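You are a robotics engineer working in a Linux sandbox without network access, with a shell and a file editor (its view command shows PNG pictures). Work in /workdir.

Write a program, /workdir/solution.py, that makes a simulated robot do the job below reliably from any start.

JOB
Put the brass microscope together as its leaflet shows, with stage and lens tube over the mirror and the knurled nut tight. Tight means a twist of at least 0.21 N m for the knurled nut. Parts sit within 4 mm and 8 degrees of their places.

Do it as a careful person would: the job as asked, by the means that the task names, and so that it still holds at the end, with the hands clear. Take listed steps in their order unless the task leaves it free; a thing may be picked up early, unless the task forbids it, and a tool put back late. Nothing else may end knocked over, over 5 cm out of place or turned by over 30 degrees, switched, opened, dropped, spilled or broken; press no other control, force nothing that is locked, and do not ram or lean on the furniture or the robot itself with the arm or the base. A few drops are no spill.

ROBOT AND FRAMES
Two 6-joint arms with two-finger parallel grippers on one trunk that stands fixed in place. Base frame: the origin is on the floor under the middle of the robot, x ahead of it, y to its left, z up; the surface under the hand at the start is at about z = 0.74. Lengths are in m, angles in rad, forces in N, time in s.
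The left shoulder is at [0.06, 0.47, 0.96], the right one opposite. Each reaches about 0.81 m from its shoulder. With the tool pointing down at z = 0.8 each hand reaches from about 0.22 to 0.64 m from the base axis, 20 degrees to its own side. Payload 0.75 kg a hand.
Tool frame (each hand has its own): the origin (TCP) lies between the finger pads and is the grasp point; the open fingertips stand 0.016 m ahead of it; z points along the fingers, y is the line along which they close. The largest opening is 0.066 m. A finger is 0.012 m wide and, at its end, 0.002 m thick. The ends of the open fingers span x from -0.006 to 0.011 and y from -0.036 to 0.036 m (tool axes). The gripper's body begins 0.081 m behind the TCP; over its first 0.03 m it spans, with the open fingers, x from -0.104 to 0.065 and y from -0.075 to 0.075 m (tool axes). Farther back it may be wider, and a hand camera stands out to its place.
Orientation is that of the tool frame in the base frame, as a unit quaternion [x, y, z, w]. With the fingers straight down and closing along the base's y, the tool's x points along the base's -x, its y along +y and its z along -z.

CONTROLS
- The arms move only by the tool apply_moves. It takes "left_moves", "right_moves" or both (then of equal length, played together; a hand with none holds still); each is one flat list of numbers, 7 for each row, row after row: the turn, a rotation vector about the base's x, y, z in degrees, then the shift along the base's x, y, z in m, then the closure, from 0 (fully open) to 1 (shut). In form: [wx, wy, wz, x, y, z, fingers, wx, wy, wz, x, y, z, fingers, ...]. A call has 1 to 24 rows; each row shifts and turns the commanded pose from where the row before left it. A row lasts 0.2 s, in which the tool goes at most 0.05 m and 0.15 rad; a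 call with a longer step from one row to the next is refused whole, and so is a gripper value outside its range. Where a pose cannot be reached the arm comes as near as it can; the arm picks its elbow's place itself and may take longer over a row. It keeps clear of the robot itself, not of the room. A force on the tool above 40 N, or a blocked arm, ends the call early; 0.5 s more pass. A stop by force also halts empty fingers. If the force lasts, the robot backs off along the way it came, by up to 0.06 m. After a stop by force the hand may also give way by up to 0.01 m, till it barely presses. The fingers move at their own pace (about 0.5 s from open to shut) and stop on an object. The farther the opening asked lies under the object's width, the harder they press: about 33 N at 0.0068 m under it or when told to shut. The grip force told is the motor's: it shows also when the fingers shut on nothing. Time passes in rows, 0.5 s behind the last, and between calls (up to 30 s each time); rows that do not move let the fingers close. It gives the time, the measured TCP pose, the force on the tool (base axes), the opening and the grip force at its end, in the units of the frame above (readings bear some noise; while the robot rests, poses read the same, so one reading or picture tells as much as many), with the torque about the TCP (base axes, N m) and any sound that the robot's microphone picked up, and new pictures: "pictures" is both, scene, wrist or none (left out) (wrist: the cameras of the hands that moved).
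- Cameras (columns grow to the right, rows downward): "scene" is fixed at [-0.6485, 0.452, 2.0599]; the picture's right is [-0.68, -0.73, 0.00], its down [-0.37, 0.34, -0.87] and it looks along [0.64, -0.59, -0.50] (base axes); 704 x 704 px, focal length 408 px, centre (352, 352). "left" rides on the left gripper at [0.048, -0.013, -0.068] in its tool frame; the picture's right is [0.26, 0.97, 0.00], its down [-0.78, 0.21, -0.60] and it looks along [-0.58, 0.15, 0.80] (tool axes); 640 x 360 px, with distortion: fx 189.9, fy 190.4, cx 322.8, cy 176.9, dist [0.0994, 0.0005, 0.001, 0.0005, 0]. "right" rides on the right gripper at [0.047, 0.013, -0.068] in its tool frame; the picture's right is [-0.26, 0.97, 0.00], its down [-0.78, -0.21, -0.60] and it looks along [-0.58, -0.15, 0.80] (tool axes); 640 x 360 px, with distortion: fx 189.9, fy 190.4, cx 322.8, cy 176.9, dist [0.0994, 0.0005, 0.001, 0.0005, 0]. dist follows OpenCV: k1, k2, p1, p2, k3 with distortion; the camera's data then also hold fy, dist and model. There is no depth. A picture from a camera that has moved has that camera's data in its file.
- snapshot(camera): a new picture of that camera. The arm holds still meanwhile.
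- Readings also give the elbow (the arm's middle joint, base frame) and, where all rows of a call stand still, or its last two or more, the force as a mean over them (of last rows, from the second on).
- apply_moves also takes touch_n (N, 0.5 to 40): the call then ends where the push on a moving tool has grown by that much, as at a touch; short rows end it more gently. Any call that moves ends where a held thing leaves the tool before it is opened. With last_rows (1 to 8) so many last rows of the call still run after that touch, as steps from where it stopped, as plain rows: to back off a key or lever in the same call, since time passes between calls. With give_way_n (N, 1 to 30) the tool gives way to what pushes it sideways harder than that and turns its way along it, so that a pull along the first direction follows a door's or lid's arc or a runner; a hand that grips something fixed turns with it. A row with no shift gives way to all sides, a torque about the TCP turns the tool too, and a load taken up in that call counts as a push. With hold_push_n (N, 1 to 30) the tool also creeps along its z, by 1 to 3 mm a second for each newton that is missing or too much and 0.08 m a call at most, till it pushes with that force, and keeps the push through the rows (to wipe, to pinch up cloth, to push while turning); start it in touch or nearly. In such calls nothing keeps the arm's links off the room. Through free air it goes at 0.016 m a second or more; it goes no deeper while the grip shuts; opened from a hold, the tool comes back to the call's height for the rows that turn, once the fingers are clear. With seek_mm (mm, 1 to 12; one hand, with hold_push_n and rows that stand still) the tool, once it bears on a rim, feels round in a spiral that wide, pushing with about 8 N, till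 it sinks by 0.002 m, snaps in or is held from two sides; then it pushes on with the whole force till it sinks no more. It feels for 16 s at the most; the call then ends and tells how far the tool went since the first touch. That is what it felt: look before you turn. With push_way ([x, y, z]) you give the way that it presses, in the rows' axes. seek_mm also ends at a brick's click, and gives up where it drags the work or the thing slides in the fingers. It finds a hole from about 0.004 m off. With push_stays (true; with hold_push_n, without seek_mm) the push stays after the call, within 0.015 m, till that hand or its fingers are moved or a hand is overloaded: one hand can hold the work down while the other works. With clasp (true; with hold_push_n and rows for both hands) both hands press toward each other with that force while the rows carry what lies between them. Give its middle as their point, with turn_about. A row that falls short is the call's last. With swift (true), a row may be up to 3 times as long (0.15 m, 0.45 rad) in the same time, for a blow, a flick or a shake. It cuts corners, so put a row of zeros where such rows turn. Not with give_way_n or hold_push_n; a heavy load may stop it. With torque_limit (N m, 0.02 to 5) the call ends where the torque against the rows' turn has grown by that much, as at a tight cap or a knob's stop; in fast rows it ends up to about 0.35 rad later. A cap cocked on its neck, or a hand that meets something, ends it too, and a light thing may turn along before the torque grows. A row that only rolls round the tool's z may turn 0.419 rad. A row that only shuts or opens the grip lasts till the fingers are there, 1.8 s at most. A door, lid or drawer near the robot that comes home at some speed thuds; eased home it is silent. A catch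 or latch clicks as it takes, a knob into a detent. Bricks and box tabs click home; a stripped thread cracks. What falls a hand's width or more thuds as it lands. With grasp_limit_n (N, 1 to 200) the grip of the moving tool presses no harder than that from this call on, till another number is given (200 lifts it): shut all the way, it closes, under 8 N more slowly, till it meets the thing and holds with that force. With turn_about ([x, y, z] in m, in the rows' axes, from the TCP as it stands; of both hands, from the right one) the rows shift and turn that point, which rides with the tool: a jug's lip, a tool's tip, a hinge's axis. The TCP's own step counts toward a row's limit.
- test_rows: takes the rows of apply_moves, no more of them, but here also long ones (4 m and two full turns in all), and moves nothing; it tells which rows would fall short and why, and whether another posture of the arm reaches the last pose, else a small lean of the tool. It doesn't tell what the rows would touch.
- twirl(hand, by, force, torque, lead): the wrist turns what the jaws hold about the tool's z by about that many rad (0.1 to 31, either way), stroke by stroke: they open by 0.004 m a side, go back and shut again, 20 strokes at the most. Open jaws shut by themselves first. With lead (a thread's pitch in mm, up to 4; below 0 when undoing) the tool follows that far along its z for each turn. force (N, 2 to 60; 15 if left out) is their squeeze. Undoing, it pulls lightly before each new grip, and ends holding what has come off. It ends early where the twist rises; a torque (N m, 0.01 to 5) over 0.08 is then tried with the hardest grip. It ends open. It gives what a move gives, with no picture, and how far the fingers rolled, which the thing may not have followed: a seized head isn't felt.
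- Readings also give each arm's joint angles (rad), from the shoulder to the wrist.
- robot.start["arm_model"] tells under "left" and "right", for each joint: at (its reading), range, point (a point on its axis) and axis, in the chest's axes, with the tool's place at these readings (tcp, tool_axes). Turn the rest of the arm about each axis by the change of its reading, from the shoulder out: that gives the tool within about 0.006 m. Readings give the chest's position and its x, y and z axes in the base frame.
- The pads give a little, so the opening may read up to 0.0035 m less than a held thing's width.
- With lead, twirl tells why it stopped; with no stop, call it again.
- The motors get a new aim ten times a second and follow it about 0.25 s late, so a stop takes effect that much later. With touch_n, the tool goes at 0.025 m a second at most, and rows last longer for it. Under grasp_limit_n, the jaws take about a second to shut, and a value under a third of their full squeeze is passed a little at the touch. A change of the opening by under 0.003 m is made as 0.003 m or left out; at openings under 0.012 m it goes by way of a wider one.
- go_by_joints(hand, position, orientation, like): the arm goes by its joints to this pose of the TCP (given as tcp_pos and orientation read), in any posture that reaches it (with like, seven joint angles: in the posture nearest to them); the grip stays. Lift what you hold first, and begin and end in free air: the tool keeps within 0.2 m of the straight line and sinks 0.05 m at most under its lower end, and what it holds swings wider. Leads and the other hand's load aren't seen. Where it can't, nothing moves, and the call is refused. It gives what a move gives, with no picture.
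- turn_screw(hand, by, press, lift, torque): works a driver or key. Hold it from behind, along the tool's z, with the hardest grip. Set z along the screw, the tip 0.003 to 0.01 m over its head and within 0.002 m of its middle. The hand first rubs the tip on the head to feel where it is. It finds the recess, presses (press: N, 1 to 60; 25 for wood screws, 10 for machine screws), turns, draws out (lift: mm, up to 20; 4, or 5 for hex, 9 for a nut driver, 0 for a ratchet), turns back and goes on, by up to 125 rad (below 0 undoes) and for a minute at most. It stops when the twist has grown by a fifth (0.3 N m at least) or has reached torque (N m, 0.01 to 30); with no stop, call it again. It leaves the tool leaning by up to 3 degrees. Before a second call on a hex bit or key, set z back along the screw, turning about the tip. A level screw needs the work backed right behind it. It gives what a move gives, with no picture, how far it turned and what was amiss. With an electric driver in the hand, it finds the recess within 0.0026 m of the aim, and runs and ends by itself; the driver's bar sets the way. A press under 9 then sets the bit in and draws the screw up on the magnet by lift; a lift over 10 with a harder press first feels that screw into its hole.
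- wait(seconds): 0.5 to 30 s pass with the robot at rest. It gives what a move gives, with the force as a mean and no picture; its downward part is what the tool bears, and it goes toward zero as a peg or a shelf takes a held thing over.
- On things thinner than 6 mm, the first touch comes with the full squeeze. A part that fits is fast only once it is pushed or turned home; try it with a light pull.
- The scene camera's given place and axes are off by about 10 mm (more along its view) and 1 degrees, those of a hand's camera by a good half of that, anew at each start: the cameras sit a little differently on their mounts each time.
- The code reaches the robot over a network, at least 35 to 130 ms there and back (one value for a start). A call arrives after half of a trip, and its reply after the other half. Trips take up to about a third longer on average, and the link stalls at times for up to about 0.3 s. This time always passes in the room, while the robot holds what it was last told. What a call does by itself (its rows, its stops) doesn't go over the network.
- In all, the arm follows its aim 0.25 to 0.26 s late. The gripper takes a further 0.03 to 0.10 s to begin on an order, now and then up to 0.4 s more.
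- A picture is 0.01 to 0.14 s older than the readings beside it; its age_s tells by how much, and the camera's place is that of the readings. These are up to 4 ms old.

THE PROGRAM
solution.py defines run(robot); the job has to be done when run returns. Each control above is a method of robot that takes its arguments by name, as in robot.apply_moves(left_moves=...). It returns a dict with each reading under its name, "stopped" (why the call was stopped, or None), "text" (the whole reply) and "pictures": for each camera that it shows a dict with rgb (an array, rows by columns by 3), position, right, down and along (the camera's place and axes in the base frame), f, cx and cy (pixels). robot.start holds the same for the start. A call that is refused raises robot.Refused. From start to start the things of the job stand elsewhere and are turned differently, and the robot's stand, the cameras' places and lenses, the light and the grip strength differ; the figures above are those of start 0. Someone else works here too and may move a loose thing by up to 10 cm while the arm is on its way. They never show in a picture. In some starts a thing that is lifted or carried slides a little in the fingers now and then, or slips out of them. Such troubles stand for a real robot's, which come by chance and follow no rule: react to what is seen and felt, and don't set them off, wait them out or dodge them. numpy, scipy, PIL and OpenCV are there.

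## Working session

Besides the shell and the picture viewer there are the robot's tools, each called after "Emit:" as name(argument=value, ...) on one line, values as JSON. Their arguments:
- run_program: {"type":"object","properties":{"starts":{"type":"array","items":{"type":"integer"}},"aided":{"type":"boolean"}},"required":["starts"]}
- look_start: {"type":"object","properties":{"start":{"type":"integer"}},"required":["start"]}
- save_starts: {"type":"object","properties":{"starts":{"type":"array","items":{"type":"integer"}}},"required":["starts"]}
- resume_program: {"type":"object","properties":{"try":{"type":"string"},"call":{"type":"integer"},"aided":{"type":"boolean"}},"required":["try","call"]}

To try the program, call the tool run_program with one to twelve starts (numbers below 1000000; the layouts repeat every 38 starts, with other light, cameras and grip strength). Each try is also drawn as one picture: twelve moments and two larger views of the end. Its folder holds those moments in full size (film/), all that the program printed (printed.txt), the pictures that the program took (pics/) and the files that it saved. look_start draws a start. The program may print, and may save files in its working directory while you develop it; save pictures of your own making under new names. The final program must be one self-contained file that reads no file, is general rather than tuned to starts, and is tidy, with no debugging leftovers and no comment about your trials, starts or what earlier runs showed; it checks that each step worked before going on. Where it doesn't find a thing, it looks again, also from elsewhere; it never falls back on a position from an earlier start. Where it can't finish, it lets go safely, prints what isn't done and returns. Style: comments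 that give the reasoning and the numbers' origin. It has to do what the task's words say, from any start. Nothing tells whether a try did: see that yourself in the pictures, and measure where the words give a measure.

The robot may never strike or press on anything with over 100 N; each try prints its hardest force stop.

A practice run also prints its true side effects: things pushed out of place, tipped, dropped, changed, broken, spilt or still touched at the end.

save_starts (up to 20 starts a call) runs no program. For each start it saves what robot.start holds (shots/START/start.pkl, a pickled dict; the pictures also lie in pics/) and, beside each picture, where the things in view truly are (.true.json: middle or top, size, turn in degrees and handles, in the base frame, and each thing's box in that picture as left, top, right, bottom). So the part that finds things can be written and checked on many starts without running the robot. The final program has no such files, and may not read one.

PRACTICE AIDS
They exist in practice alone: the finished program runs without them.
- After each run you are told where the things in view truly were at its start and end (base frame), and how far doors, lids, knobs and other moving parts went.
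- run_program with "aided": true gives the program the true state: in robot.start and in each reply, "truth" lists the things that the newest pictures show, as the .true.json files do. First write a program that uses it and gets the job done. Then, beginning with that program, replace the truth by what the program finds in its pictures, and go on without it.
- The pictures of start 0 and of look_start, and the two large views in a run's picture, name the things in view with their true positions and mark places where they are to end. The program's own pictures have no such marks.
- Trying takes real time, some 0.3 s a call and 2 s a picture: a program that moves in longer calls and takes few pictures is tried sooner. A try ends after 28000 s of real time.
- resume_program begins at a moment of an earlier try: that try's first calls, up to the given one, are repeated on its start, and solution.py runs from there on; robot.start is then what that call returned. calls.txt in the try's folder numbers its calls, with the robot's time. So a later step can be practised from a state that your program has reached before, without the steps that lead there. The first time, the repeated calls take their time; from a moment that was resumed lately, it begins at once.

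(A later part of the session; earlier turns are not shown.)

```bash
cd /workdir; cat src/e_arm.py src/f_belief.py src/g_hand.py
```

```text
# ------------------------------------------------------------------ the robot
SIDES = ("left", "right")
FULL_GAP = 66 * MM
FINGERTIP = np.array([2.0, 0, 15.5]) * MM  # the middle between the fingers' ends, in the tool frame


def mount(side):
    """The hand camera in the tool frame, as it is meant to sit."""
    s = 1 if side == "left" else -1
    axes = [[0.2564 * s, -0.7757, -0.5766], [0.9666, 0.206 * s, 0.1527 * s], [0, -0.5965, 0.8026]]
    return pose(Rotation.from_matrix(axes).as_matrix(), (0.0475, -0.0127 * s, -0.068))


@functools.lru_cache
def fingers(gap_mm):
    """Both fingers' blades, then their roots, in the tool frame; measured in the hand's pictures."""
    blade = np.vstack([box((-1.9, 8.2), (0, 1.8), [15.2]), box((-16.9, 17.5), (3, 17), [-28])])
    root = np.vstack([box((-17.4, 18), (2.5, 18), [-26]), box([40], (4, 26), [-50]), box((-24, 40), (4, 26), [-72])])
    return [Solid(BLACK, (piece + (0, gap_mm / 2, 0)) * (1, side, 1)) for piece in (blade, root) for side in (1, -1)]


@functools.lru_cache
def jaws(gap_mm):
    return Body(fingers(gap_mm))


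# The fingers' rail, the camera, the bracket at the back and the wrist in the tool frame, measured in
# the other hand's pictures; then the forearm as seen from the wrist.
PALM = Body([Solid(BLACK, box((-29, 29), (-76, 76), (-114, -78))),
             Solid(BLACK, box((27, 67), (-30, 30), (-102, -66))),
             Solid(BLACK, np.vstack([box((-106, -27), (-38, 38), [-101]), box((-128, -27), (-38, 38), (-160, -130))])),
             Solid(BLACK, box((-45, 45), (-45, 45), (-240, -111)))])
FOREARM = Body([Solid(BLACK, box((-300, 0), (-45, 45), (-45, 45)))])


def about(axis, angle):
    """Turns about x, y or z (0, 1, 2) by each of these angles."""
    i, j = (axis + 1) % 3, (axis + 2) % 3
    out = np.zeros(np.shape(angle) + (4, 4)) + np.eye(4)
    out[..., i, i] = out[..., j, j] = np.cos(angle)
    out[..., j, i], out[..., i, j] = np.sin(angle), -np.sin(angle)
    return out


class Arm:
    """The six joints that move, with the lengths and ranges of the robot's arm_model."""
    AXES = (2, 1, 1, 0, 1, 0)
    UPPER, FOREARM, HAND = np.array([0.06, 0, 0.3]), 0.3, 0.19975
    LINKS = (np.eye(4), pose(rot(y=-np.pi / 2), UPPER), shift(FOREARM), np.eye(4), np.eye(4),
             pose(rot(y=np.pi / 2), (HAND, 0, 0)))
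    STOPS = np.array([[-3.04, -1.8, 0.33, -3.04, -1.8, -3.04], [3.04, 1.21, 3.09, 3.04, 2.19, 3.04]])
    # For planning: clear of the stops, of a stretched elbow and of a straight wrist.
    LOW = np.array([-2.9, -1.7, 0.55, -2.9, 0.3, -2.95])
    HIGH = np.array([2.9, 1.17, 2.9, 2.9, 2.1, 2.95])

    def __init__(self, side):
        s = -1 if side == "left" else 1
        self.signs = np.array([s, 1, 1, s, 1, s])
        self.shoulder = np.array([0.06, -0.47 * s, 0.96])

    def frames(self, joints):
        """Each joint's frame, and last the tool's."""
        frames = [pose(at=self.shoulder)]
        for number, (axis, link) in enumerate(zip(self.AXES, self.LINKS)):
            frames.append(frames[-1] @ about(axis, self.signs[number] * joints[..., number]) @ link)
        return frames

    def tool(self, joints):
        return self.frames(joints)[-1]

    def slopes(self, joints):
        """The change of the tool's pose for each joint's turn."""
        *frames, tool = self.frames(joints)
        return np.array([carry_change(inv(tool) @ frame)[:, axis] for frame, axis in zip(frames, self.AXES)]).T * self.signs

    def joints(self, tool):
        """The joints for one tool pose or many; a pose out of reach gives a stretched elbow."""
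        wrist = tool[..., :3, 3] - self.HAND * tool[..., :3, 2] - self.shoulder
        upper, crank = norm(self.UPPER), np.arctan2(self.UPPER[0], self.UPPER[2])
        bend = np.arccos(np.clip((norm(wrist) ** 2 - upper ** 2 - self.FOREARM ** 2) / (2 * upper * self.FOREARM), -1, 1))
        swing = np.arctan2(wrist[..., 1], wrist[..., 0])
        lift = (np.arctan2(norm(wrist[..., :2]), wrist[..., 2]) - crank
                - np.arctan2(self.FOREARM * np.sin(bend), upper + self.FOREARM * np.cos(bend)))
        rest = about(1, np.pi / 2 - lift - bend - crank) @ about(2, -swing) @ tool @ about(1, -np.pi / 2)
        return self.signs * np.stack([swing, lift, bend + crank, np.arctan2(rest[..., 1, 0], -rest[..., 2, 0]),
                                      np.arccos(np.clip(rest[..., 0, 0], -1, 1)),
                                      np.arctan2(rest[..., 0, 1], rest[..., 0, 2])], -1)

    def within_reach(self, tools):
        return self.tool(np.clip(self.joints(tools), *self.STOPS))

    def lifted(self, joints, heights):
        """The joints with the tool raised by each height, and drawn in where it would get out of reach."""
        tools = np.array([raised(self.tool(joints), height) for height in heights])
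        wrists = tools[:, :3, 3] - self.HAND * tools[:, :3, 2] - self.shoulder
        reach = np.sqrt(max(0.57, norm(wrists[0])) ** 2 - wrists[:, 2:] ** 2)
        tools[:, :2, 3] -= wrists[:, :2] * np.maximum(0, 1 - reach / norm(wrists[:, :2])[:, None])
        return np.clip(self.joints(tools), np.minimum(self.LOW, joints), np.maximum(self.HIGH, joints))

    def room(self, joints):
        """The least angle left to any joint; below zero the pose is out of reach."""
        return np.minimum(joints - self.LOW, self.HIGH - joints).min(-1)


ARMS = {side: Arm(side) for side in SIDES}


# ------------------------------------------------------------------ belief
# The tool truly lies some degrees and millimetres from where the motors read it.
# Nearly all of that is a fixed offset in each joint and in the camera's mount;
# what is left (the "slack") changes as the posture does.
JOINT_DOUBT = np.array([1.1, 0.7, 0.8, 2.5, 1.8, 2.2]) * DEG
MOUNT_DOUBT = spread(0.5 * DEG, np.array([3.5, 3.5, 8]) * MM)
SLACK = spread(0.22 * DEG, 1.0 * MM)
SLACK_MEMORY = 2.0  # rad of joint travel


class Belief:
    """Where everything is, as one extended Kalman filter.

    Each frame hangs on a parent: the room (None), an arm, a tool or the foot. So
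    a picture of any known thing also corrects the arm that took it."""

    def __init__(self):
        self.parent, self.local, self.slot = {}, {}, {}
        self.covariance = np.zeros((0, 0))
        self.read, self.offset = {}, {}
        for side in SIDES:
            self.offset[side] = np.zeros(6)
            self.reserve(side + " arm", np.diag(JOINT_DOUBT ** 2))
            self.add(side, side + " arm", np.eye(4), SLACK)
            self.add(side + " camera", side, mount(side), MOUNT_DOUBT)

    def reserve(self, name, covariance):
        if name not in self.slot:
            self.slot[name] = slice(len(self.covariance), len(self.covariance) + 6)
            self.covariance = np.pad(self.covariance, (0, 6))
        slot = self.slot[name]
        self.covariance[slot] = self.covariance[:, slot] = 0
        self.covariance[slot, slot] = covariance

    def add(self, name, parent, local, covariance):
        self.parent[name], self.local[name] = parent, local
        self.reserve(name, covariance)

    def forget(self, name):
        self.parent.pop(name, None)

    def things(self):
        return [name for name in PARTS if name in self.parent]

    def loosen(self, name, covariance):
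        # How a round part is turned about its axis neither shows nor matters.
        counts = [1, 1, not (name in PARTS and PARTS[name].round), 1, 1, 1]
        self.covariance[self.slot[name], self.slot[name]] += covariance * np.outer(counts, counts)

    def set_joints(self, side, joints):
        kept = np.exp(-norm(joints - self.read.get(side, joints)) / SLACK_MEMORY)
        self.read[side] = joints
        self.local[side] = changed(np.eye(4), kept * change_from(np.eye(4), self.local[side]))
        self.covariance[self.slot[side]] *= kept
        self.covariance[:, self.slot[side]] *= kept
        self.loosen(side, (1 - kept ** 2) * SLACK)

    def locate(self, name):
        """A frame's pose in the room, and how it changes with the filter's state."""
        slope = np.zeros((6, len(self.covariance)))
        if name is None:
            return np.eye(4), slope
        if name not in self.parent:
            side = name.split()[0]
            joints = self.read[side] + self.offset[side]
            slope[:, self.slot[name]] = ARMS[side].slopes(joints)
            return ARMS[side].tool(joints), slope
        place, slope = self.locate(self.parent[name])
        slope = carry_change(inv(self.local[name])) @ slope
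        slope[:, self.slot[name]] += np.eye(6)
        return place @ self.local[name], slope

    def place(self, name):
        if name is None:
            return np.eye(4)
        if name not in self.parent:
            side = name.split()[0]
            return ARMS[side].tool(self.read[side] + self.offset[side])
        return self.place(self.parent[name]) @ self.local[name]

    def between(self, frame, name):
        """The pose of `name` in `frame`, and how it changes with the state."""
        (a, a_slope), (b, b_slope) = self.locate(frame), self.locate(name)
        return inv(a) @ b, b_slope - carry_change(inv(b) @ a) @ a_slope

    def doubt(self, frame, name):
        slope = self.between(frame, name)[1]
        return slope @ self.covariance @ slope.T

    def hang(self, name, parent):
        """From now on the thing moves with this parent."""
        self.local[name], slope = self.between(parent, name)
        self.parent[name] = parent
        change = np.eye(len(self.covariance))
        change[self.slot[name]] = slope
        self.covariance = change @ self.covariance @ change.T

    def measure(self, frame, name, information, pull, noise=np.zeros((6, 6))):
        """Take in a measurement of `name` in `frame`; pull is the information times its difference from the belief."""
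        slope = self.between(frame, name)[1]
        across = self.covariance @ slope.T
        gain = across @ np.linalg.inv(np.eye(6) + information @ (slope @ across + noise))
        self.covariance -= gain @ information @ across.T
        self.covariance = (self.covariance + self.covariance.T) / 2
        step = gain @ pull
        for side in SIDES:
            self.offset[side] = self.offset[side] + step[self.slot[side + " arm"]]
        for each in self.parent:
            self.local[each] = changed(self.local[each], step[self.slot[each]])

    def know(self, frame, name, local, turn, move):
        """Take in that `name` has this pose in `frame`, to within these deviations; what is unknown is infinite."""
        information = np.diag(1 / np.diag(spread(turn, move)))
        self.measure(frame, name, information, information @ change_from(self.between(frame, name)[0], local))


# ------------------------------------------------------------------ moving
class Trouble(Exception):
    """A step didn't work out; `names` are the things whose places are now in doubt."""

    def __init__(self, what, *names):
        super().__init__(what)
        self.names = names


class Hand:
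    """Moves one arm to true poses.

    The joints are soft (about 0.3 N for each millimetre at the tool) and have
    friction, so the command has to lead the tool. Quick moves leave an error of
    several millimetres. Near things the hand goes in short steps, each of which
    takes out most of the last one's error; that holds it to about a millimetre."""
    GAIN = 0.7
    MOST_LEAD = np.array([4 * DEG] * 3 + [12 * MM, 12 * MM, 18 * MM])  # some 5 N on anything in the way
    STIFFNESS = np.array([75, 170, 150, 65, 100, 25])  # N m per rad, from the forces read at a known lead
    HOIST = 1.5 * DEG  # the shoulder's friction: it needs this much more lead to rise than to sink

    def __init__(self, rig, side):
        self.rig, self.belief, self.side, self.arm = rig, rig.belief, side, ARMS[side]
        self.command = None
        self.astray = False  # a row fell short, so the robot's commanded pose isn't known
        self.rising = False
        self.low = False  # the fingers, or what they hold, may be next to something
        self.lag = 0.0  # how far the tool trails its command when it sinks freely
        self.closure = 0.0
        self.holds = None

    def read(self, reply):
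        # The TCP's position is told more finely than the joints are.
        self.reading = self.arm.tool(np.delete(reply[self.side + "_joint angles"], 2))
        self.reading[:3, 3] = reply[self.side + "_tcp_pos"]
        self.joints = self.arm.joints(self.reading)
        self.gap = reply[self.side + "_finger_gap"]
        self.twist = self.reading[:3, 2] @ reply[self.side + "_ft_torque"]
        self.belief.set_joints(self.side, self.joints)
        if self.command is None or reply.get("stopped"):
            self.command, self.rising, self.astray = self.reading, False, False
        elif any(key.startswith(self.side) and "reach" in key for key in reply):
            self.command, self.astray = self.reading, True

    @property
    def place(self):
        return self.belief.place(self.side)

    def joints_for(self, tool):
        """What the motors read when the tool truly has this pose."""
        return self.arm.joints(tool @ inv(self.belief.local[self.side])) - self.belief.offset[self.side]

    def hoisted(self, joints, part):
        return self.arm.tool(joints - np.multiply.outer(part, [0, self.HOIST, 0, 0, 0, 0]))

    def play(self, commands, rest=0, picture=False, **options):
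        """Send commanded poses as rows, then `rest` rows that stand still."""
        commands = [*commands, *[commands[-1] if len(commands) else self.command] * rest]
        for first in range(0, len(commands), 24):
            tools = np.array([self.command, *self.arm.within_reach(np.array(commands[first:first + 24]))])
            rows = difference(tools[:-1], tools[1:]) / np.repeat([DEG, 1], 3)
            rows = np.c_[rows, np.full(len(rows), self.closure)]
            self.command = tools[-1]
            shows = "wrist" if picture and first + 24 >= len(commands) else "none"
            reply = self.rig.call("apply_moves", **{self.side + "_moves": rows.ravel().tolist()}, pictures=shows, **options)
            if reply["stopped"] or self.astray:
                break
        if self.holds and self.gap < min(hold.width for hold in PARTS[self.holds].holds) - 5 * MM:
            raise Trouble(f"the {self.holds} slipped out of the fingers", self.holds)
        if reply["stopped"] and "torque_limit" not in options:
            raise Trouble(f"the {self.side} hand was stopped: {reply['stopped']}")
        return reply

    def regain(self):
        """Give the robot a commanded pose that is known again; only for free air."""
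        self.rig.call("go_by_joints", hand=self.side, position=self.reading[:3, 3].tolist(),
                      orientation=Rotation.from_matrix(self.reading[:3, :3]).as_quat().tolist(),
                      like=np.insert(self.joints, 2, 0).tolist())
        self.rising = self.astray = False

    def follow(self, way, pace=0.035):
        """Go quickly through these closely spaced joint positions, `pace` metres a row."""
        if self.astray:
            self.regain()
        steps = difference(self.arm.tool(way[:-1]), self.arm.tool(way[1:]))
        # A row may turn by 0.15 rad; the move starts and ends gently.
        rows = np.r_[0, np.cumsum(np.maximum(norm(steps[:, 3:]) / pace, norm(steps[:, :3]) / 0.115))]
        speed = np.r_[0.25, 0.6, np.ones(int(rows[-1])), 0.6, 0.25]
        marks = np.r_[0, np.cumsum(speed)] / speed.sum() * rows[-1]
        aims = np.array([np.interp(marks, rows, angles) for angles in way.T]).T
        # The present lead fades on the way, and the shoulder gets its own wherever it has to rise.
        lead = difference(self.arm.tool(aims[0]), self.command)
        commands, hoist = [], 0.0
        for number, (before, aim) in enumerate(zip(aims, aims[1:]), 1):
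            hoist = np.clip(hoist + np.clip((before[1] - aim[1]) / DEG, -0.34, 0.34), 0, 1)
            commands.append(moved(self.hoisted(aim, hoist), lead * max(0, 1 - number / 4)))
        self.rising, self.lag = hoist > 0.5, 0.0
        self.play(commands, rest=2)
        if self.astray:
            raise Trouble(f"the {self.side} arm didn't reach a pose on its way")

    def step(self, aim, onward, gain=GAIN, most_lead=MOST_LEAD, push=None):
        """Move the command on from one true pose to the next, and towards `aim` by a part of the error there.

        With `push`, the height isn't steered: the command lies that much lower than free sinking needs."""
        aim, onward = self.joints_for(np.array([aim, onward]))
        before, self.low = self.reading, True
        lead = difference(self.hoisted(aim, self.rising), self.command) + gain * difference(before, self.arm.tool(aim))
        goal = self.arm.tool(onward)
        climb = (goal - before)[2, 3]
        self.rising = push is None and climb > (-1.5 * MM if self.rising else 4 * MM)
        lead = np.clip(lead, -most_lead, most_lead)
        if push is not None:
            lead[5] = -climb - self.lag - push
        self.play(straight(self.command, moved(self.hoisted(onward, self.rising), lead), 5 * MM, 1.5 * DEG)[1:])
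        if push is None and (before - self.reading)[2, 3] > 2.5 * MM:
            self.lag += 0.6 * ((self.reading - self.command)[2, 3] - self.lag)

    def steer(self, goal, tolerance=1.2 * MM, point=(0, 0, 0), stride=10 * MM, tries=8, **options):
        """Straight to a true pose nearby, till `point` of the tool's frame is within `tolerance` sideways."""
        way = straight(self.place, goal, stride, 10 * DEG)
        for aim, onward in zip(way, way[1:]):
            self.step(aim, onward, **options)
        for _ in range(tries):
            off = apply(goal, point) - apply(self.place, point)
            # Friction in the shoulder makes the height the least exact, and the hardest to win back.
            if max(norm(off[:2]), -off[2] / 1.5, off[2] / 3.5, norm(difference(self.place, goal)[:3]) / 12) < tolerance:
                break
            self.step(goal, goal, **options)
        return apply(self.place, point) - apply(goal, point)

    def rise(self, height):
        """Straight up, slowly at first while the fingers may still be next to something."""
        start = self.place
        marks = [0, *np.arange(5 * MM, min(height, 20 * MM), 7 * MM), *np.arange(30 * MM, height, 20 * MM), height]
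        for low, high in zip(marks, marks[1:]):
            self.step(raised(start, low), raised(start, high))
        for _ in range(4):
            if (self.place - start)[2, 3] > height - 5 * MM:
                break
            self.step(raised(start, height), raised(start, height))
        self.low = False

    def drag(self, goal, force):
        """Pull something heavy up to 30 mm towards a true pose; each joint leads by its share of the force."""
        way = straight(self.place, goal, 5 * MM, 1.5 * DEG)[:7]
        pull = force * (goal - self.place)[:3, 3] / norm((goal - self.place)[:3, 3])
        lead = difference(self.reading, self.command)
        commands = [self.command]
        for tool, joints in zip(way, self.joints_for(way)):
            torques = self.arm.slopes(joints)[3:].T @ tool[:3, :3].T @ pull
            commands += [*straight(commands[-1], moved(self.arm.tool(joints + torques / self.STIFFNESS), lead), 8 * MM)[1:]]
        self.play(commands[1:], rest=1)
        self.play(straight(self.command, moved(self.reading, lead), 10 * MM)[1:])

    def roll(self, angle, per_row=0.3, **options):
        """Turn about the tool's own axis."""
        angles = np.linspace(0, angle, 2 + int(abs(angle) / per_row))[1:]
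        return self.play(self.command @ about(2, angles), **options)

    def set_gap(self, gap, **options):
        self.closure = float(np.clip(1 - gap / FULL_GAP, 0, 1))
        self.play([], rest=2, **options)

    def shut(self, force):
        self.set_gap(0, grasp_limit_n=force)
        self.play([], rest=3)


class Rig:
    """The robot, and what is believed about it and the parts."""

    def __init__(self, robot):
        self.robot = robot
        self.belief = Belief()
        self.hands = {side: Hand(self, side) for side in SIDES}
        for hand in self.hands.values():
            hand.read(robot.start)

    def call(self, name, **arguments):
        reply = getattr(self.robot, name)(**arguments)
        for hand in self.hands.values():
            hand.read(reply)
        return reply

    def picture(self, hand):
        view = View(hand.play([], rest=1, picture=True)["pictures"][hand.side])
        view.side, view.joints, view.gap = hand.side, hand.joints, round(hand.gap / MM)
        return view

    def fit(self, view, name, extra=np.zeros((6, 6))):
        """Look for a thing's edges near where it is believed to be."""
        belief, camera = self.belief, view.side + " camera"
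        tool = inv(belief.local[camera])
        held = belief.parent[name] == view.side
        view.hidden[:] = 0 if held else cv2.dilate(view.cover(fingers(view.gap), tool), np.ones((7, 7), np.uint8))
        from_room = inv(belief.place(camera))
        others = [(PARTS[other].solids, from_room @ belief.place(other)) for other in belief.things() if other != name]
        if held:
            others.append((fingers(view.gap), tool))
        covariance = 1.5 * belief.doubt(camera, name) + spread(0.3 * DEG, 0.5 * MM) + extra
        return Fit(view, PARTS[name].solids, from_room @ belief.place(name), covariance, others)

    def take_in(self, view, name, fit):
        # What the model's own errors leave open, more so along the line of sight.
        sight = inv(fit.place)[:3, 3]
        noise = spread(0.25 * DEG, 0.15 * MM)
        noise[3:, 3:] += np.outer(sight, sight) * 0.003 ** 2
        self.belief.measure(view.side + " camera", name, fit.information, fit.pull, noise)
```

```bash
cd /workdir; cat src/h_plan.py
```

```text
# ------------------------------------------------------------------ planning
CELL = 4 * MM
CORNER = np.array([0.12, -0.52])  # of the part of the table that the hands can reach
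CELLS = np.array([190, 280])
TURNS = about(2, np.arange(24) * 15 * DEG)
HOVER = 45 * MM  # over a thing before it is taken, and after it is left
ABOVE_ENTRY = 25 * MM
SPARE = 16 * MM  # the fingers open this much wider than a part
# Costs are in units of about one radian of lean.
EXTRA_MOVE, IN_THE_WAY = 2.5, 4.0


def cells_of(points):
    """The index of each point's cell in a map of the table."""
    index = np.clip(np.rint((points[..., :2] - CORNER) / CELL), 0, CELLS - 1).astype(int)
    return index[..., 0], index[..., 1]


def distance_map(points):
    empty = np.ones(CELLS, bool)
    empty[cells_of(points)] = False
    return ndimage.distance_transform_edt(empty) * CELL if len(points) else np.ones(CELLS)


def aimed(lean, heading):
    """The tool pointing down with its x to this heading, the wrist leaning that way."""
    return rot(z=heading) @ rot(y=lean) @ rot(x=np.pi)


def lean_of(tools):
    return np.arccos(np.clip(-tools[..., 2, 2], -1, 1))


class Grip:
    """The tool's pose in a part's frame, and the opening there."""

    def __init__(self, tool, width, firm=True):
        self.tool, self.width, self.firm = tool, width, firm


@functools.lru_cache
def grips(name):
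    """The grips at which only the pads touch the part."""
    part = PARTS[name]
    every = [Grip(pose(aimed(lean * DEG, side), hold.pinch) @ shift(*(0, 0, hold.depth) - FINGERTIP), hold.width, hold.firm)
             for hold in part.holds for side in hold.sides for lean in range(-135, 140, 5)]
    return [grip for grip in every if PALM.distance(part.points, grip.tool).min() > 3 * MM
            and jaws(round(grip.width / MM)).distance(part.points, grip.tool).min() > -1.5 * MM]


# The nut is turned with the tool's own axis on the screw, and the fingertips 6 mm above the nut's underside.
TURNING_GRIP = Grip(pose(aimed(0, 0), (0, 0, 6 * MM + FINGERTIP[2])), PARTS["nut"].holds[0].width)


class Stop:
    """One end of a move: the part's place, the hand's way down to it, and the loose parts in that way."""

    def __init__(self, cost=np.inf, place=None, sweep=(), blockers=()):
        self.cost, self.place, self.sweep, self.blockers = cost, place, list(sweep), set(blockers)


class Move:
    """One hand takes a thing by `grip` and leaves it on the "table", in the "block" or at its "seat"."""

    def __init__(self, name, hand, grip, start, end, onto):
        self.name, self.hand, self.grip, self.start, self.end, self.onto = name, hand, grip, start, end, onto
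        self.cost = start.cost + end.cost
        self.blockers, self.sweep = start.blockers | end.blockers, start.sweep + end.sweep


def cost_of(choice):
    return choice.cost


class Scene:
    """The things at given places, for trying moves out.

    clutter: points on everything that isn't part of the kit. table: the map of the
    cells that are known to be bare table or to lie under a part."""

    def __init__(self, hands, places, clutter, table):
        self.hands, self.places, self.clutter, self.table = hands, places, clutter, table
        self.clouds = {name: apply(place, PARTS[name].points) for name, place in places.items()}
        self.loose = {name for name in ORDER if name in places and self.clouds[name][:, 2].min() < TABLE + 3 * MM}
        self.clouds["clutter"] = clutter

    def but(self, **places):
        return Scene(self.hands, {**self.places, **places}, self.clutter, self.table)

    def at_turn_of(self, name):
        return self.but(**{other: self.seat_of(other) for other in ORDER[:ORDER.index(name)]})

    def seat_of(self, name):
        return self.places["foot"] @ PARTS[name].seat

    def seated(self, name):
        """A little within the job's 4 mm and 8 degrees; till the nut is tight, the parts under it droop."""
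        if name not in self.places or any(hand.holds == name for hand in self.hands.values()):
            return False
        off = difference(self.seat_of(name), self.places[name])
        if name == "nut":
            off[5] -= np.clip(off[5], -THREAD, 0)
        turn = np.arccos(min(1, self.places[name][2, 2])) if PARTS[name].round else norm(off[:3])
        return norm(off[3:]) < 3.4 * MM and turn < 6.5 * DEG

    def lift_for(self, name):
        """How far a thing has to go straight up from where it is to be free."""
        if name == "foot":
            return 2 * HOVER
        off = (self.places[name] - self.seat_of(name))[:3, 3]
        return max(HOVER, PARTS[name].travel + ABOVE_ENTRY - off[2]) if norm(off[:2]) < 8 * MM < off[2] + 0.02 else HOVER

    def gaps(self, body, place, skip=()):
        """The distance to the table and to each thing nearby."""
        gaps = {"table": apply(place, body.corners)[:, 2].min() - TABLE}
        middle = apply(place, body.middle)
        for name, cloud in self.clouds.items():
            if name not in skip:
                offset = cloud - middle
                near = cloud[np.einsum("ij,ij->i", offset, offset) < (body.radius + 20 * MM) ** 2]
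                if len(near):
                    gaps[name] = body.distance(near, place).min()
        return gaps

    def bodies(self, hand, joints, gap):
        """The arm's bodies with their places, and the least distance that each should keep."""
        frames = hand.arm.frames(joints + hand.belief.offset[hand.side])
        return [(PALM, frames[-1], 7 * MM), (jaws(round(gap / MM)), frames[-1], 1.5 * MM), (FOREARM, frames[3], 7 * MM)]

    def clearance(self, hand, joints, gap, carried=None):
        """The least distance that the arm, and a part (name, pose in the tool) with it, keep from anything."""
        bodies = [(body, place) for body, place, _ in self.bodies(hand, joints, gap)]
        if carried:
            bodies.append((PARTS[carried[0]].body, bodies[0][1] @ carried[1]))
        return min(min(self.gaps(body, place, carried[:1] if carried else ()).values()) for body, place in bodies)

    def way(self, hand, goal, gap, carried=None):
        """Joint positions that lead to `goal`: up, across and down, no higher than it takes."""
        ends = np.array([hand.joints, goal])
        wanted = min(20 * MM, *[self.clearance(hand, end, gap, carried) - 2 * MM for end in ends])
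        heights = hand.arm.tool(ends)[:, 2, 3]
        best = (-np.inf, None)
        for level in [0, *np.arange(heights.max(), 1.12, 0.03)]:
            up, down = (hand.arm.lifted(end, np.linspace(0, max(0, level - z), 6)) for end, z in zip(ends, heights))
            corners = np.vstack([up, down[::-1]])
            way = np.vstack([np.linspace(a, b, 2 + int(np.abs(b - a).max() / 0.02)) for a, b in zip(corners, corners[1:])])
            # About every 2 cm that the palm's farthest corner goes.
            steps = difference(hand.arm.tool(way[:-1]), hand.arm.tool(way[1:]))
            gone = np.cumsum(norm(steps[:, 3:]) + 0.15 * norm(steps[:, :3])) // 0.02
            least = np.inf
            for joints in way[1:][np.diff(gone, prepend=0) > 0]:
                least = min(least, self.clearance(hand, joints, gap, carried))
                if least < best[0]:
                    break
            if least > best[0]:
                best = (least, way)
            if least >= wanted:
                break
        if best[0] < min(wanted, 3 * MM) - 3 * MM:
            raise Trouble(f"the {hand.side} hand has no free way")
        return best[1]

    def strain(self, hand, tools, rise):
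        """The cost of tool poses that are reached from `rise` above; infinite beyond the arm's reach."""
        joints = hand.joints_for(np.stack([tools, raised(tools, rise)]))
        room = hand.arm.room(joints).min(0)
        wrist = tools[..., :3, 3] - Arm.HAND * tools[..., :3, 2]
        # The palm would lie on the table, or the wrist come near the robot's mast.
        cramped = (wrist[..., 2] < TABLE + 0.1) | (norm(wrist[..., :2]) < 0.2)
        # A leaning wrist gives way under a push. Of the two ways to lean, the camera sees more from below.
        cost = lean_of(tools) ** 2 + 0.3 * np.maximum(0, tools[..., 2, 0]) + 0.04 * np.abs(joints[0, ..., 5])
        return np.where((room > 0.02) & ~cramped, cost + 3 * np.maximum(0, 0.3 - room), np.inf)

    def check(self, hand, name, grip, place, rise, cost):
        """The stop with the part at this place, if no more than loose parts are in the way."""
        part, sweep, hit = PARTS[name], [], set()
        for height in np.linspace(0, rise, 2 + int(rise / 0.05)):
            joints = hand.joints_for(raised(place @ grip.tool, height))
            for body, at, margin in self.bodies(hand, joints, grip.width + SPARE):
                gaps = self.gaps(body, at, [name])
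                # The fingertips may brush the table, and whatever the part itself rests on.
                brush = 3.5 * MM * (margin < 2 * MM)
                hit |= {other for other, gap in gaps.items() if gap < margin - brush * (other not in self.loose)}
                sweep.append((body, at))
                if hit - self.loose:
                    return Stop()
            if not np.allclose(place[:3, 2:], self.places[name][:3, 2:], atol=2 * MM):
                gaps = self.gaps(part.body, raised(place, height), [name])
                hit |= {other for other in self.loose if gaps.get(other, 1) < 8 * MM}
                sweep.append((part.body, raised(place, height)))
        return Stop(cost + IN_THE_WAY * len(hit) + (0 if grip.firm else 0.5), place, sweep, hit)

    def stop(self, hand, name, grip, place, rise):
        """The best stop at this place; a round part may be taken from any side."""
        places = place @ TURNS if PARTS[name].round else place[None]
        costs, best = self.strain(hand, places @ grip.tool, rise), Stop()
        for number in np.argsort(costs):
            if costs[number] >= best.cost:
                break
            best = min(best, self.check(hand, name, grip, places[number], rise, costs[number]), key=cost_of)
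        return best

    def takes(self, name):
        """Each hand and grip that can take the part, with the stop there."""
        for hand in self.hands.values():
            if hand.holds == name:
                yield hand, Grip(inv(hand.belief.local[name]), hand.gap), Stop(0, self.places[name])
                return
        for hand in self.hands.values():
            for grip in grips(name):
                stop = self.stop(hand, name, grip, self.places[name], self.lift_for(name))
                if stop.cost < np.inf:
                    yield hand, grip, stop

    def fitting(self, hand, name, grip):
        """The stop at the part's seat."""
        return self.stop(hand, name, grip, self.seat_of(name), PARTS[name].travel + ABOVE_ENTRY) if grip.firm else Stop()

    def spots(self, name):
        """Places where the part can be left for a while: the poses, what they are on and their costs."""
        part = PARTS[name]
        spots = []
        if name == "mirror":
            spots += [(self.seat_of(name) @ turn, "seat", 0.5) for turn in TURNS]
            if "block" in self.places:
                spots += [(self.places["block"] @ PEG_HOLE @ turn, "block", 0.0) for turn in TURNS]
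        taken = distance_map(np.vstack([cloud for other, cloud in self.clouds.items() if other != name]))
        room = np.minimum(taken, ndimage.distance_transform_edt(self.table) * CELL)
        grid = CORNER + CELL * np.stack(np.meshgrid(*[np.arange(0, n, 7) for n in CELLS]), -1).reshape(-1, 2)
        grid = grid[room[cells_of(grid)] > 28 * MM]
        tilt = np.arccos(np.clip(self.places[name][2, 2], -1, 1))
        for rest in part.rests if name != "mirror" else []:
            # A part is only laid on its side as a step from upside down towards upright.
            if rest[2, 2] < 0.99 and np.arccos(rest[2, 2]) > tilt - 20 * DEG:
                continue
            for turn in TURNS[:1] if part.round and rest[2, 2] > 0.99 else TURNS[::2]:
                base = turn @ rest
                base[:2, 3] -= apply(base, part.holds[0].pinch)[:2]
                outline = apply(base, part.points[::1 + len(part.points) // 40])[:, :2]
                free = room[cells_of(grid[:, None] + outline)].min(1)
                to_work = norm(grid - apply(self.places["foot"], (0.04, 0, 0))[:2])
                costs = (30 * np.maximum(0, 35 * MM - free) + norm(grid - self.places[name][:2, 3])
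                         + 100 * part.height * np.maximum(0, 0.17 - to_work))
                spots += [(shift(*at) @ base, "table", cost) for at, cost in zip(grid[free > 16 * MM], costs[free > 16 * MM])]
        return spots

    def relay(self, name, takes, keep_clear=(), later=None):
        """The best move to a spot from which the part can go on to its seat in the `later` scene; None if there is none."""
        part, spots, later = PARTS[name], self.spots(name), later or self.at_turn_of(name)
        if not spots or not takes:
            return None
        places, own = np.array([spot[0] for spot in spots]), np.array([spot[2] for spot in spots])
        spins = TURNS[::2] if part.round else TURNS[:1]
        fits = [(hand, grip, later.fitting(hand, name, grip)) for hand in self.hands.values() for grip in grips(name)]
        legs = (self, takes), (later, [each for each in fits if each[2].cost < np.inf])
        costs = [np.array([self.strain(hand, places[:, None] @ (spins @ grip.tool), HOVER).min(1) + stop.cost
                           for hand, grip, stop in ends]).reshape(-1, len(spots)) for _, ends in legs]
        # Without a next move in sight, it helps to bring the part nearer to upright, and to between the hands.
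        aimless = 12 + 6 * np.arccos(np.clip(places[:, 2, 2], -1, 1)) + 5 * norm(places[:, :2, 3] - (0.33, 0))
        hopes = own + costs[0].min(0) + np.minimum(costs[1].min(0, initial=np.inf), aimless)
        best, least, tried = None, np.inf, 0
        for spot in np.argsort(hopes):
            if hopes[spot] >= least - 0.05 or tried > 80:
                break
            points = apply(places[spot], part.points)
            if any(body.distance(points, at).min() < 20 * MM for body, at in keep_clear):
                continue
            tried += 1
            now, onward = (min((Move(name, hand, grip, stop, scene.stop(hand, name, grip, places[spot], HOVER), spots[spot][1])
                                for hand, grip, stop in (ends[number] for number in np.argsort(cost[:, spot])[:6])),
                               key=cost_of, default=Stop()) for (scene, ends), cost in zip(legs, costs))
            total = own[spot] + now.cost + min(onward.cost, aimless[spot])
            if total < least:
                best, least = now, total
        if best:
            best.cost = least + EXTRA_MOVE
        return best

    def plan(self, name):
        """The first move of the cheapest way to bring a part to its seat, or None."""
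        takes = list(self.takes(name))
        best = min((Move(name, hand, grip, stop, self.fitting(hand, name, grip), "seat") for hand, grip, stop in takes),
                   key=cost_of, default=Stop())
        if best.cost > EXTRA_MOVE + 0.5:
            best = min(best, self.relay(name, takes) or best, key=cost_of)
        return best if best.cost < np.inf else None

    def unblocked(self, move, keep_clear=(), depth=3):
        """The move itself, or first the one that takes a loose part out of its way."""
        if move is None or not move.blockers:
            return move
        if depth == 0:
            return None
        keep_clear = [*keep_clear, *move.sweep]
        after = self.but(**{move.name: move.end.place})
        moves = [self.relay(name, list(self.takes(name)), keep_clear, after.at_turn_of(name)) for name in sorted(move.blockers)]
        best = min(filter(None, moves), key=lambda each: (len(each.blockers), each.cost), default=None)
        return self.unblocked(best, keep_clear, depth - 1)

    def with_foresight(self, move):
        """The move itself, or first the one that fetches a part which it would put out of reach."""
        after = self.but(**{move.name: move.end.place})
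        for name in sorted(self.loose - {move.name} - move.blockers):
            if not any(after.takes(name)):
                early = self.unblocked(self.relay(name, list(self.takes(name)), move.sweep, after.at_turn_of(name)), move.sweep)
                if early:
                    return early
        return self.unblocked(move)

    def turning_room(self, hand, foot):
        """A hand's joint room, with the tool upright over the post of a foot at these places."""
        tools = foot[..., None, :, :] @ PARTS["nut"].seat @ TURNS[::6] @ TURNING_GRIP.tool
        return hand.arm.room(hand.joints_for(raised(tools, 0.03))).max(-1)

    def slipping(self, goals):
        """For each place and each grip on the post, the cost of the pull that friction alone has to carry.

        That is about as much as the pads can hold on steel, so they had better push with their faces."""
        by = (goals - self.places["foot"])[..., None, :3, 3]
        along = np.array([self.places["foot"][:3, :3] @ grip.tool[:3, 1] for grip in grips("foot")])
        return 80 * np.maximum(0, norm(np.cross(by, along)) - 0.45 * norm(by))

    def slide(self, goal):
        """The best way to slide the foot to this place by its post."""
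        start, best, every = self.places["foot"], Stop(), grips("foot")
        way = straight(start, goal, 0.02, 12 * DEG)
        for hand in self.hands.values():
            costs = self.strain(hand, way[[0, -1], None] @ np.array([grip.tool for grip in every]), 2 * HOVER).sum(0)
            costs += self.slipping(goal)
            for number in np.argsort(costs)[:6]:
                if costs[number] < best.cost:
                    stops = [self.check(hand, "foot", every[number], place, 2 * HOVER, 0) for place in way]
                    if all(stop.cost < np.inf for stop in stops):
                        blockers = set().union(*[stop.blockers for stop in stops])
                        end = Stop(costs[number] + IN_THE_WAY * len(blockers), goal, sum([stop.sweep for stop in stops], []), blockers)
                        best = min(best, Move("foot", hand, every[number], Stop(0, start), end, "table"), key=cost_of)
        return best

    def plan_foot(self):
        """Where the foot should stand: the move that slides it there, or None if it stands well.

        Far from both shoulders the tool can't stand upright over the post, as the nut needs it to."""
        start = self.places["foot"]
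        steps = np.arange(-10, 11) * 0.02
        # The grip on the post can only turn the foot while it slides.
        goals = np.array([moved(start, np.array([0, 0, turn * DEG, x, y, 0])) for x in steps for y in steps
                          for turn in (0, -15, 15, -30, 30) if abs(turn) * 3 * MM <= np.hypot(x, y)])
        room = np.max([self.turning_room(hand, goals) for hand in self.hands.values()], 0)
        goals, room = goals[room > 0.17], room[room > 0.17]
        whole = difference(np.broadcast_to(start, goals.shape), goals)
        outline = PARTS["foot"].points[PARTS["foot"].points[:, 2] < 12 * MM][::4]
        ways = np.stack([apply(moved(start, by * part), outline) for by in whole for part in np.linspace(0.2, 1, 5)])
        swept = cells_of(ways.reshape(len(goals), -1, 3))
        costs = 6 * norm(whole[:, 3:]) + 0.5 * np.abs(whole[:, 2]) + 8 * np.maximum(0, 0.3 - room)
        costs += np.where(norm(whole) > 1e-6, EXTRA_MOVE / 2 + np.where(self.table[swept].all(1), 0, np.inf), 0)
        in_the_way = np.zeros(len(goals))
        for name, cloud in self.clouds.items():
            if name in self.loose or name in ("block", "clutter"):
                distances = distance_map(cloud)
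                limit = min(12 * MM, distances[cells_of(apply(start, outline))].min() - 1 * MM)
                in_the_way += np.where(distances[swept].min(1) < limit, IN_THE_WAY if name in self.loose else np.inf, 0)
        tools = start @ np.array([grip.tool for grip in grips("foot")])
        taking = np.min([self.strain(hand, tools, 2 * HOVER) for hand in self.hands.values()], 0)
        sliding = np.where(norm(whole) > 1e-6, (self.slipping(goals) + 1.5 * taking).min(1), 0)
        hopes = costs + in_the_way + sliding + self.mirror_hopes(goals)
        best, least = None, np.inf
        for number in np.argsort(hopes)[:25]:
            if hopes[number] >= least - 0.3:
                break
            move = self.slide(goals[number]) if norm(whole[number]) > 1e-6 else Stop(0)
            total = costs[number] + move.cost
            if total < least:
                # Parts that are in the foot's way will have been moved by then.
                mirror = self.but(foot=goals[number], **{name: shift(z=-1) for name in move.blockers}).plan("mirror")
                total += mirror.cost if mirror else 50
            if total < least:
                best, least = move, total
        if best is None:
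            raise Trouble("there is no place for the foot where a hand can turn the nut")
        return best if isinstance(best, Move) else None

    def mirror_hopes(self, feet):
        """Roughly what the mirror's move costs for a foot at each of these places."""
        seats, hopes = feet @ PARTS["mirror"].seat, np.full(len(feet), EXTRA_MOVE + 2.0)
        for hand in self.hands.values():
            for grip in grips("mirror"):
                # Only a wrist that leans away from the post clears it.
                if grip.tool[0, 2] < -0.17:
                    taking = self.strain(hand, self.places["mirror"] @ grip.tool, HOVER)
                    hopes = np.minimum(hopes, taking + self.strain(hand, seats @ grip.tool, HOVER))
        return hopes
```

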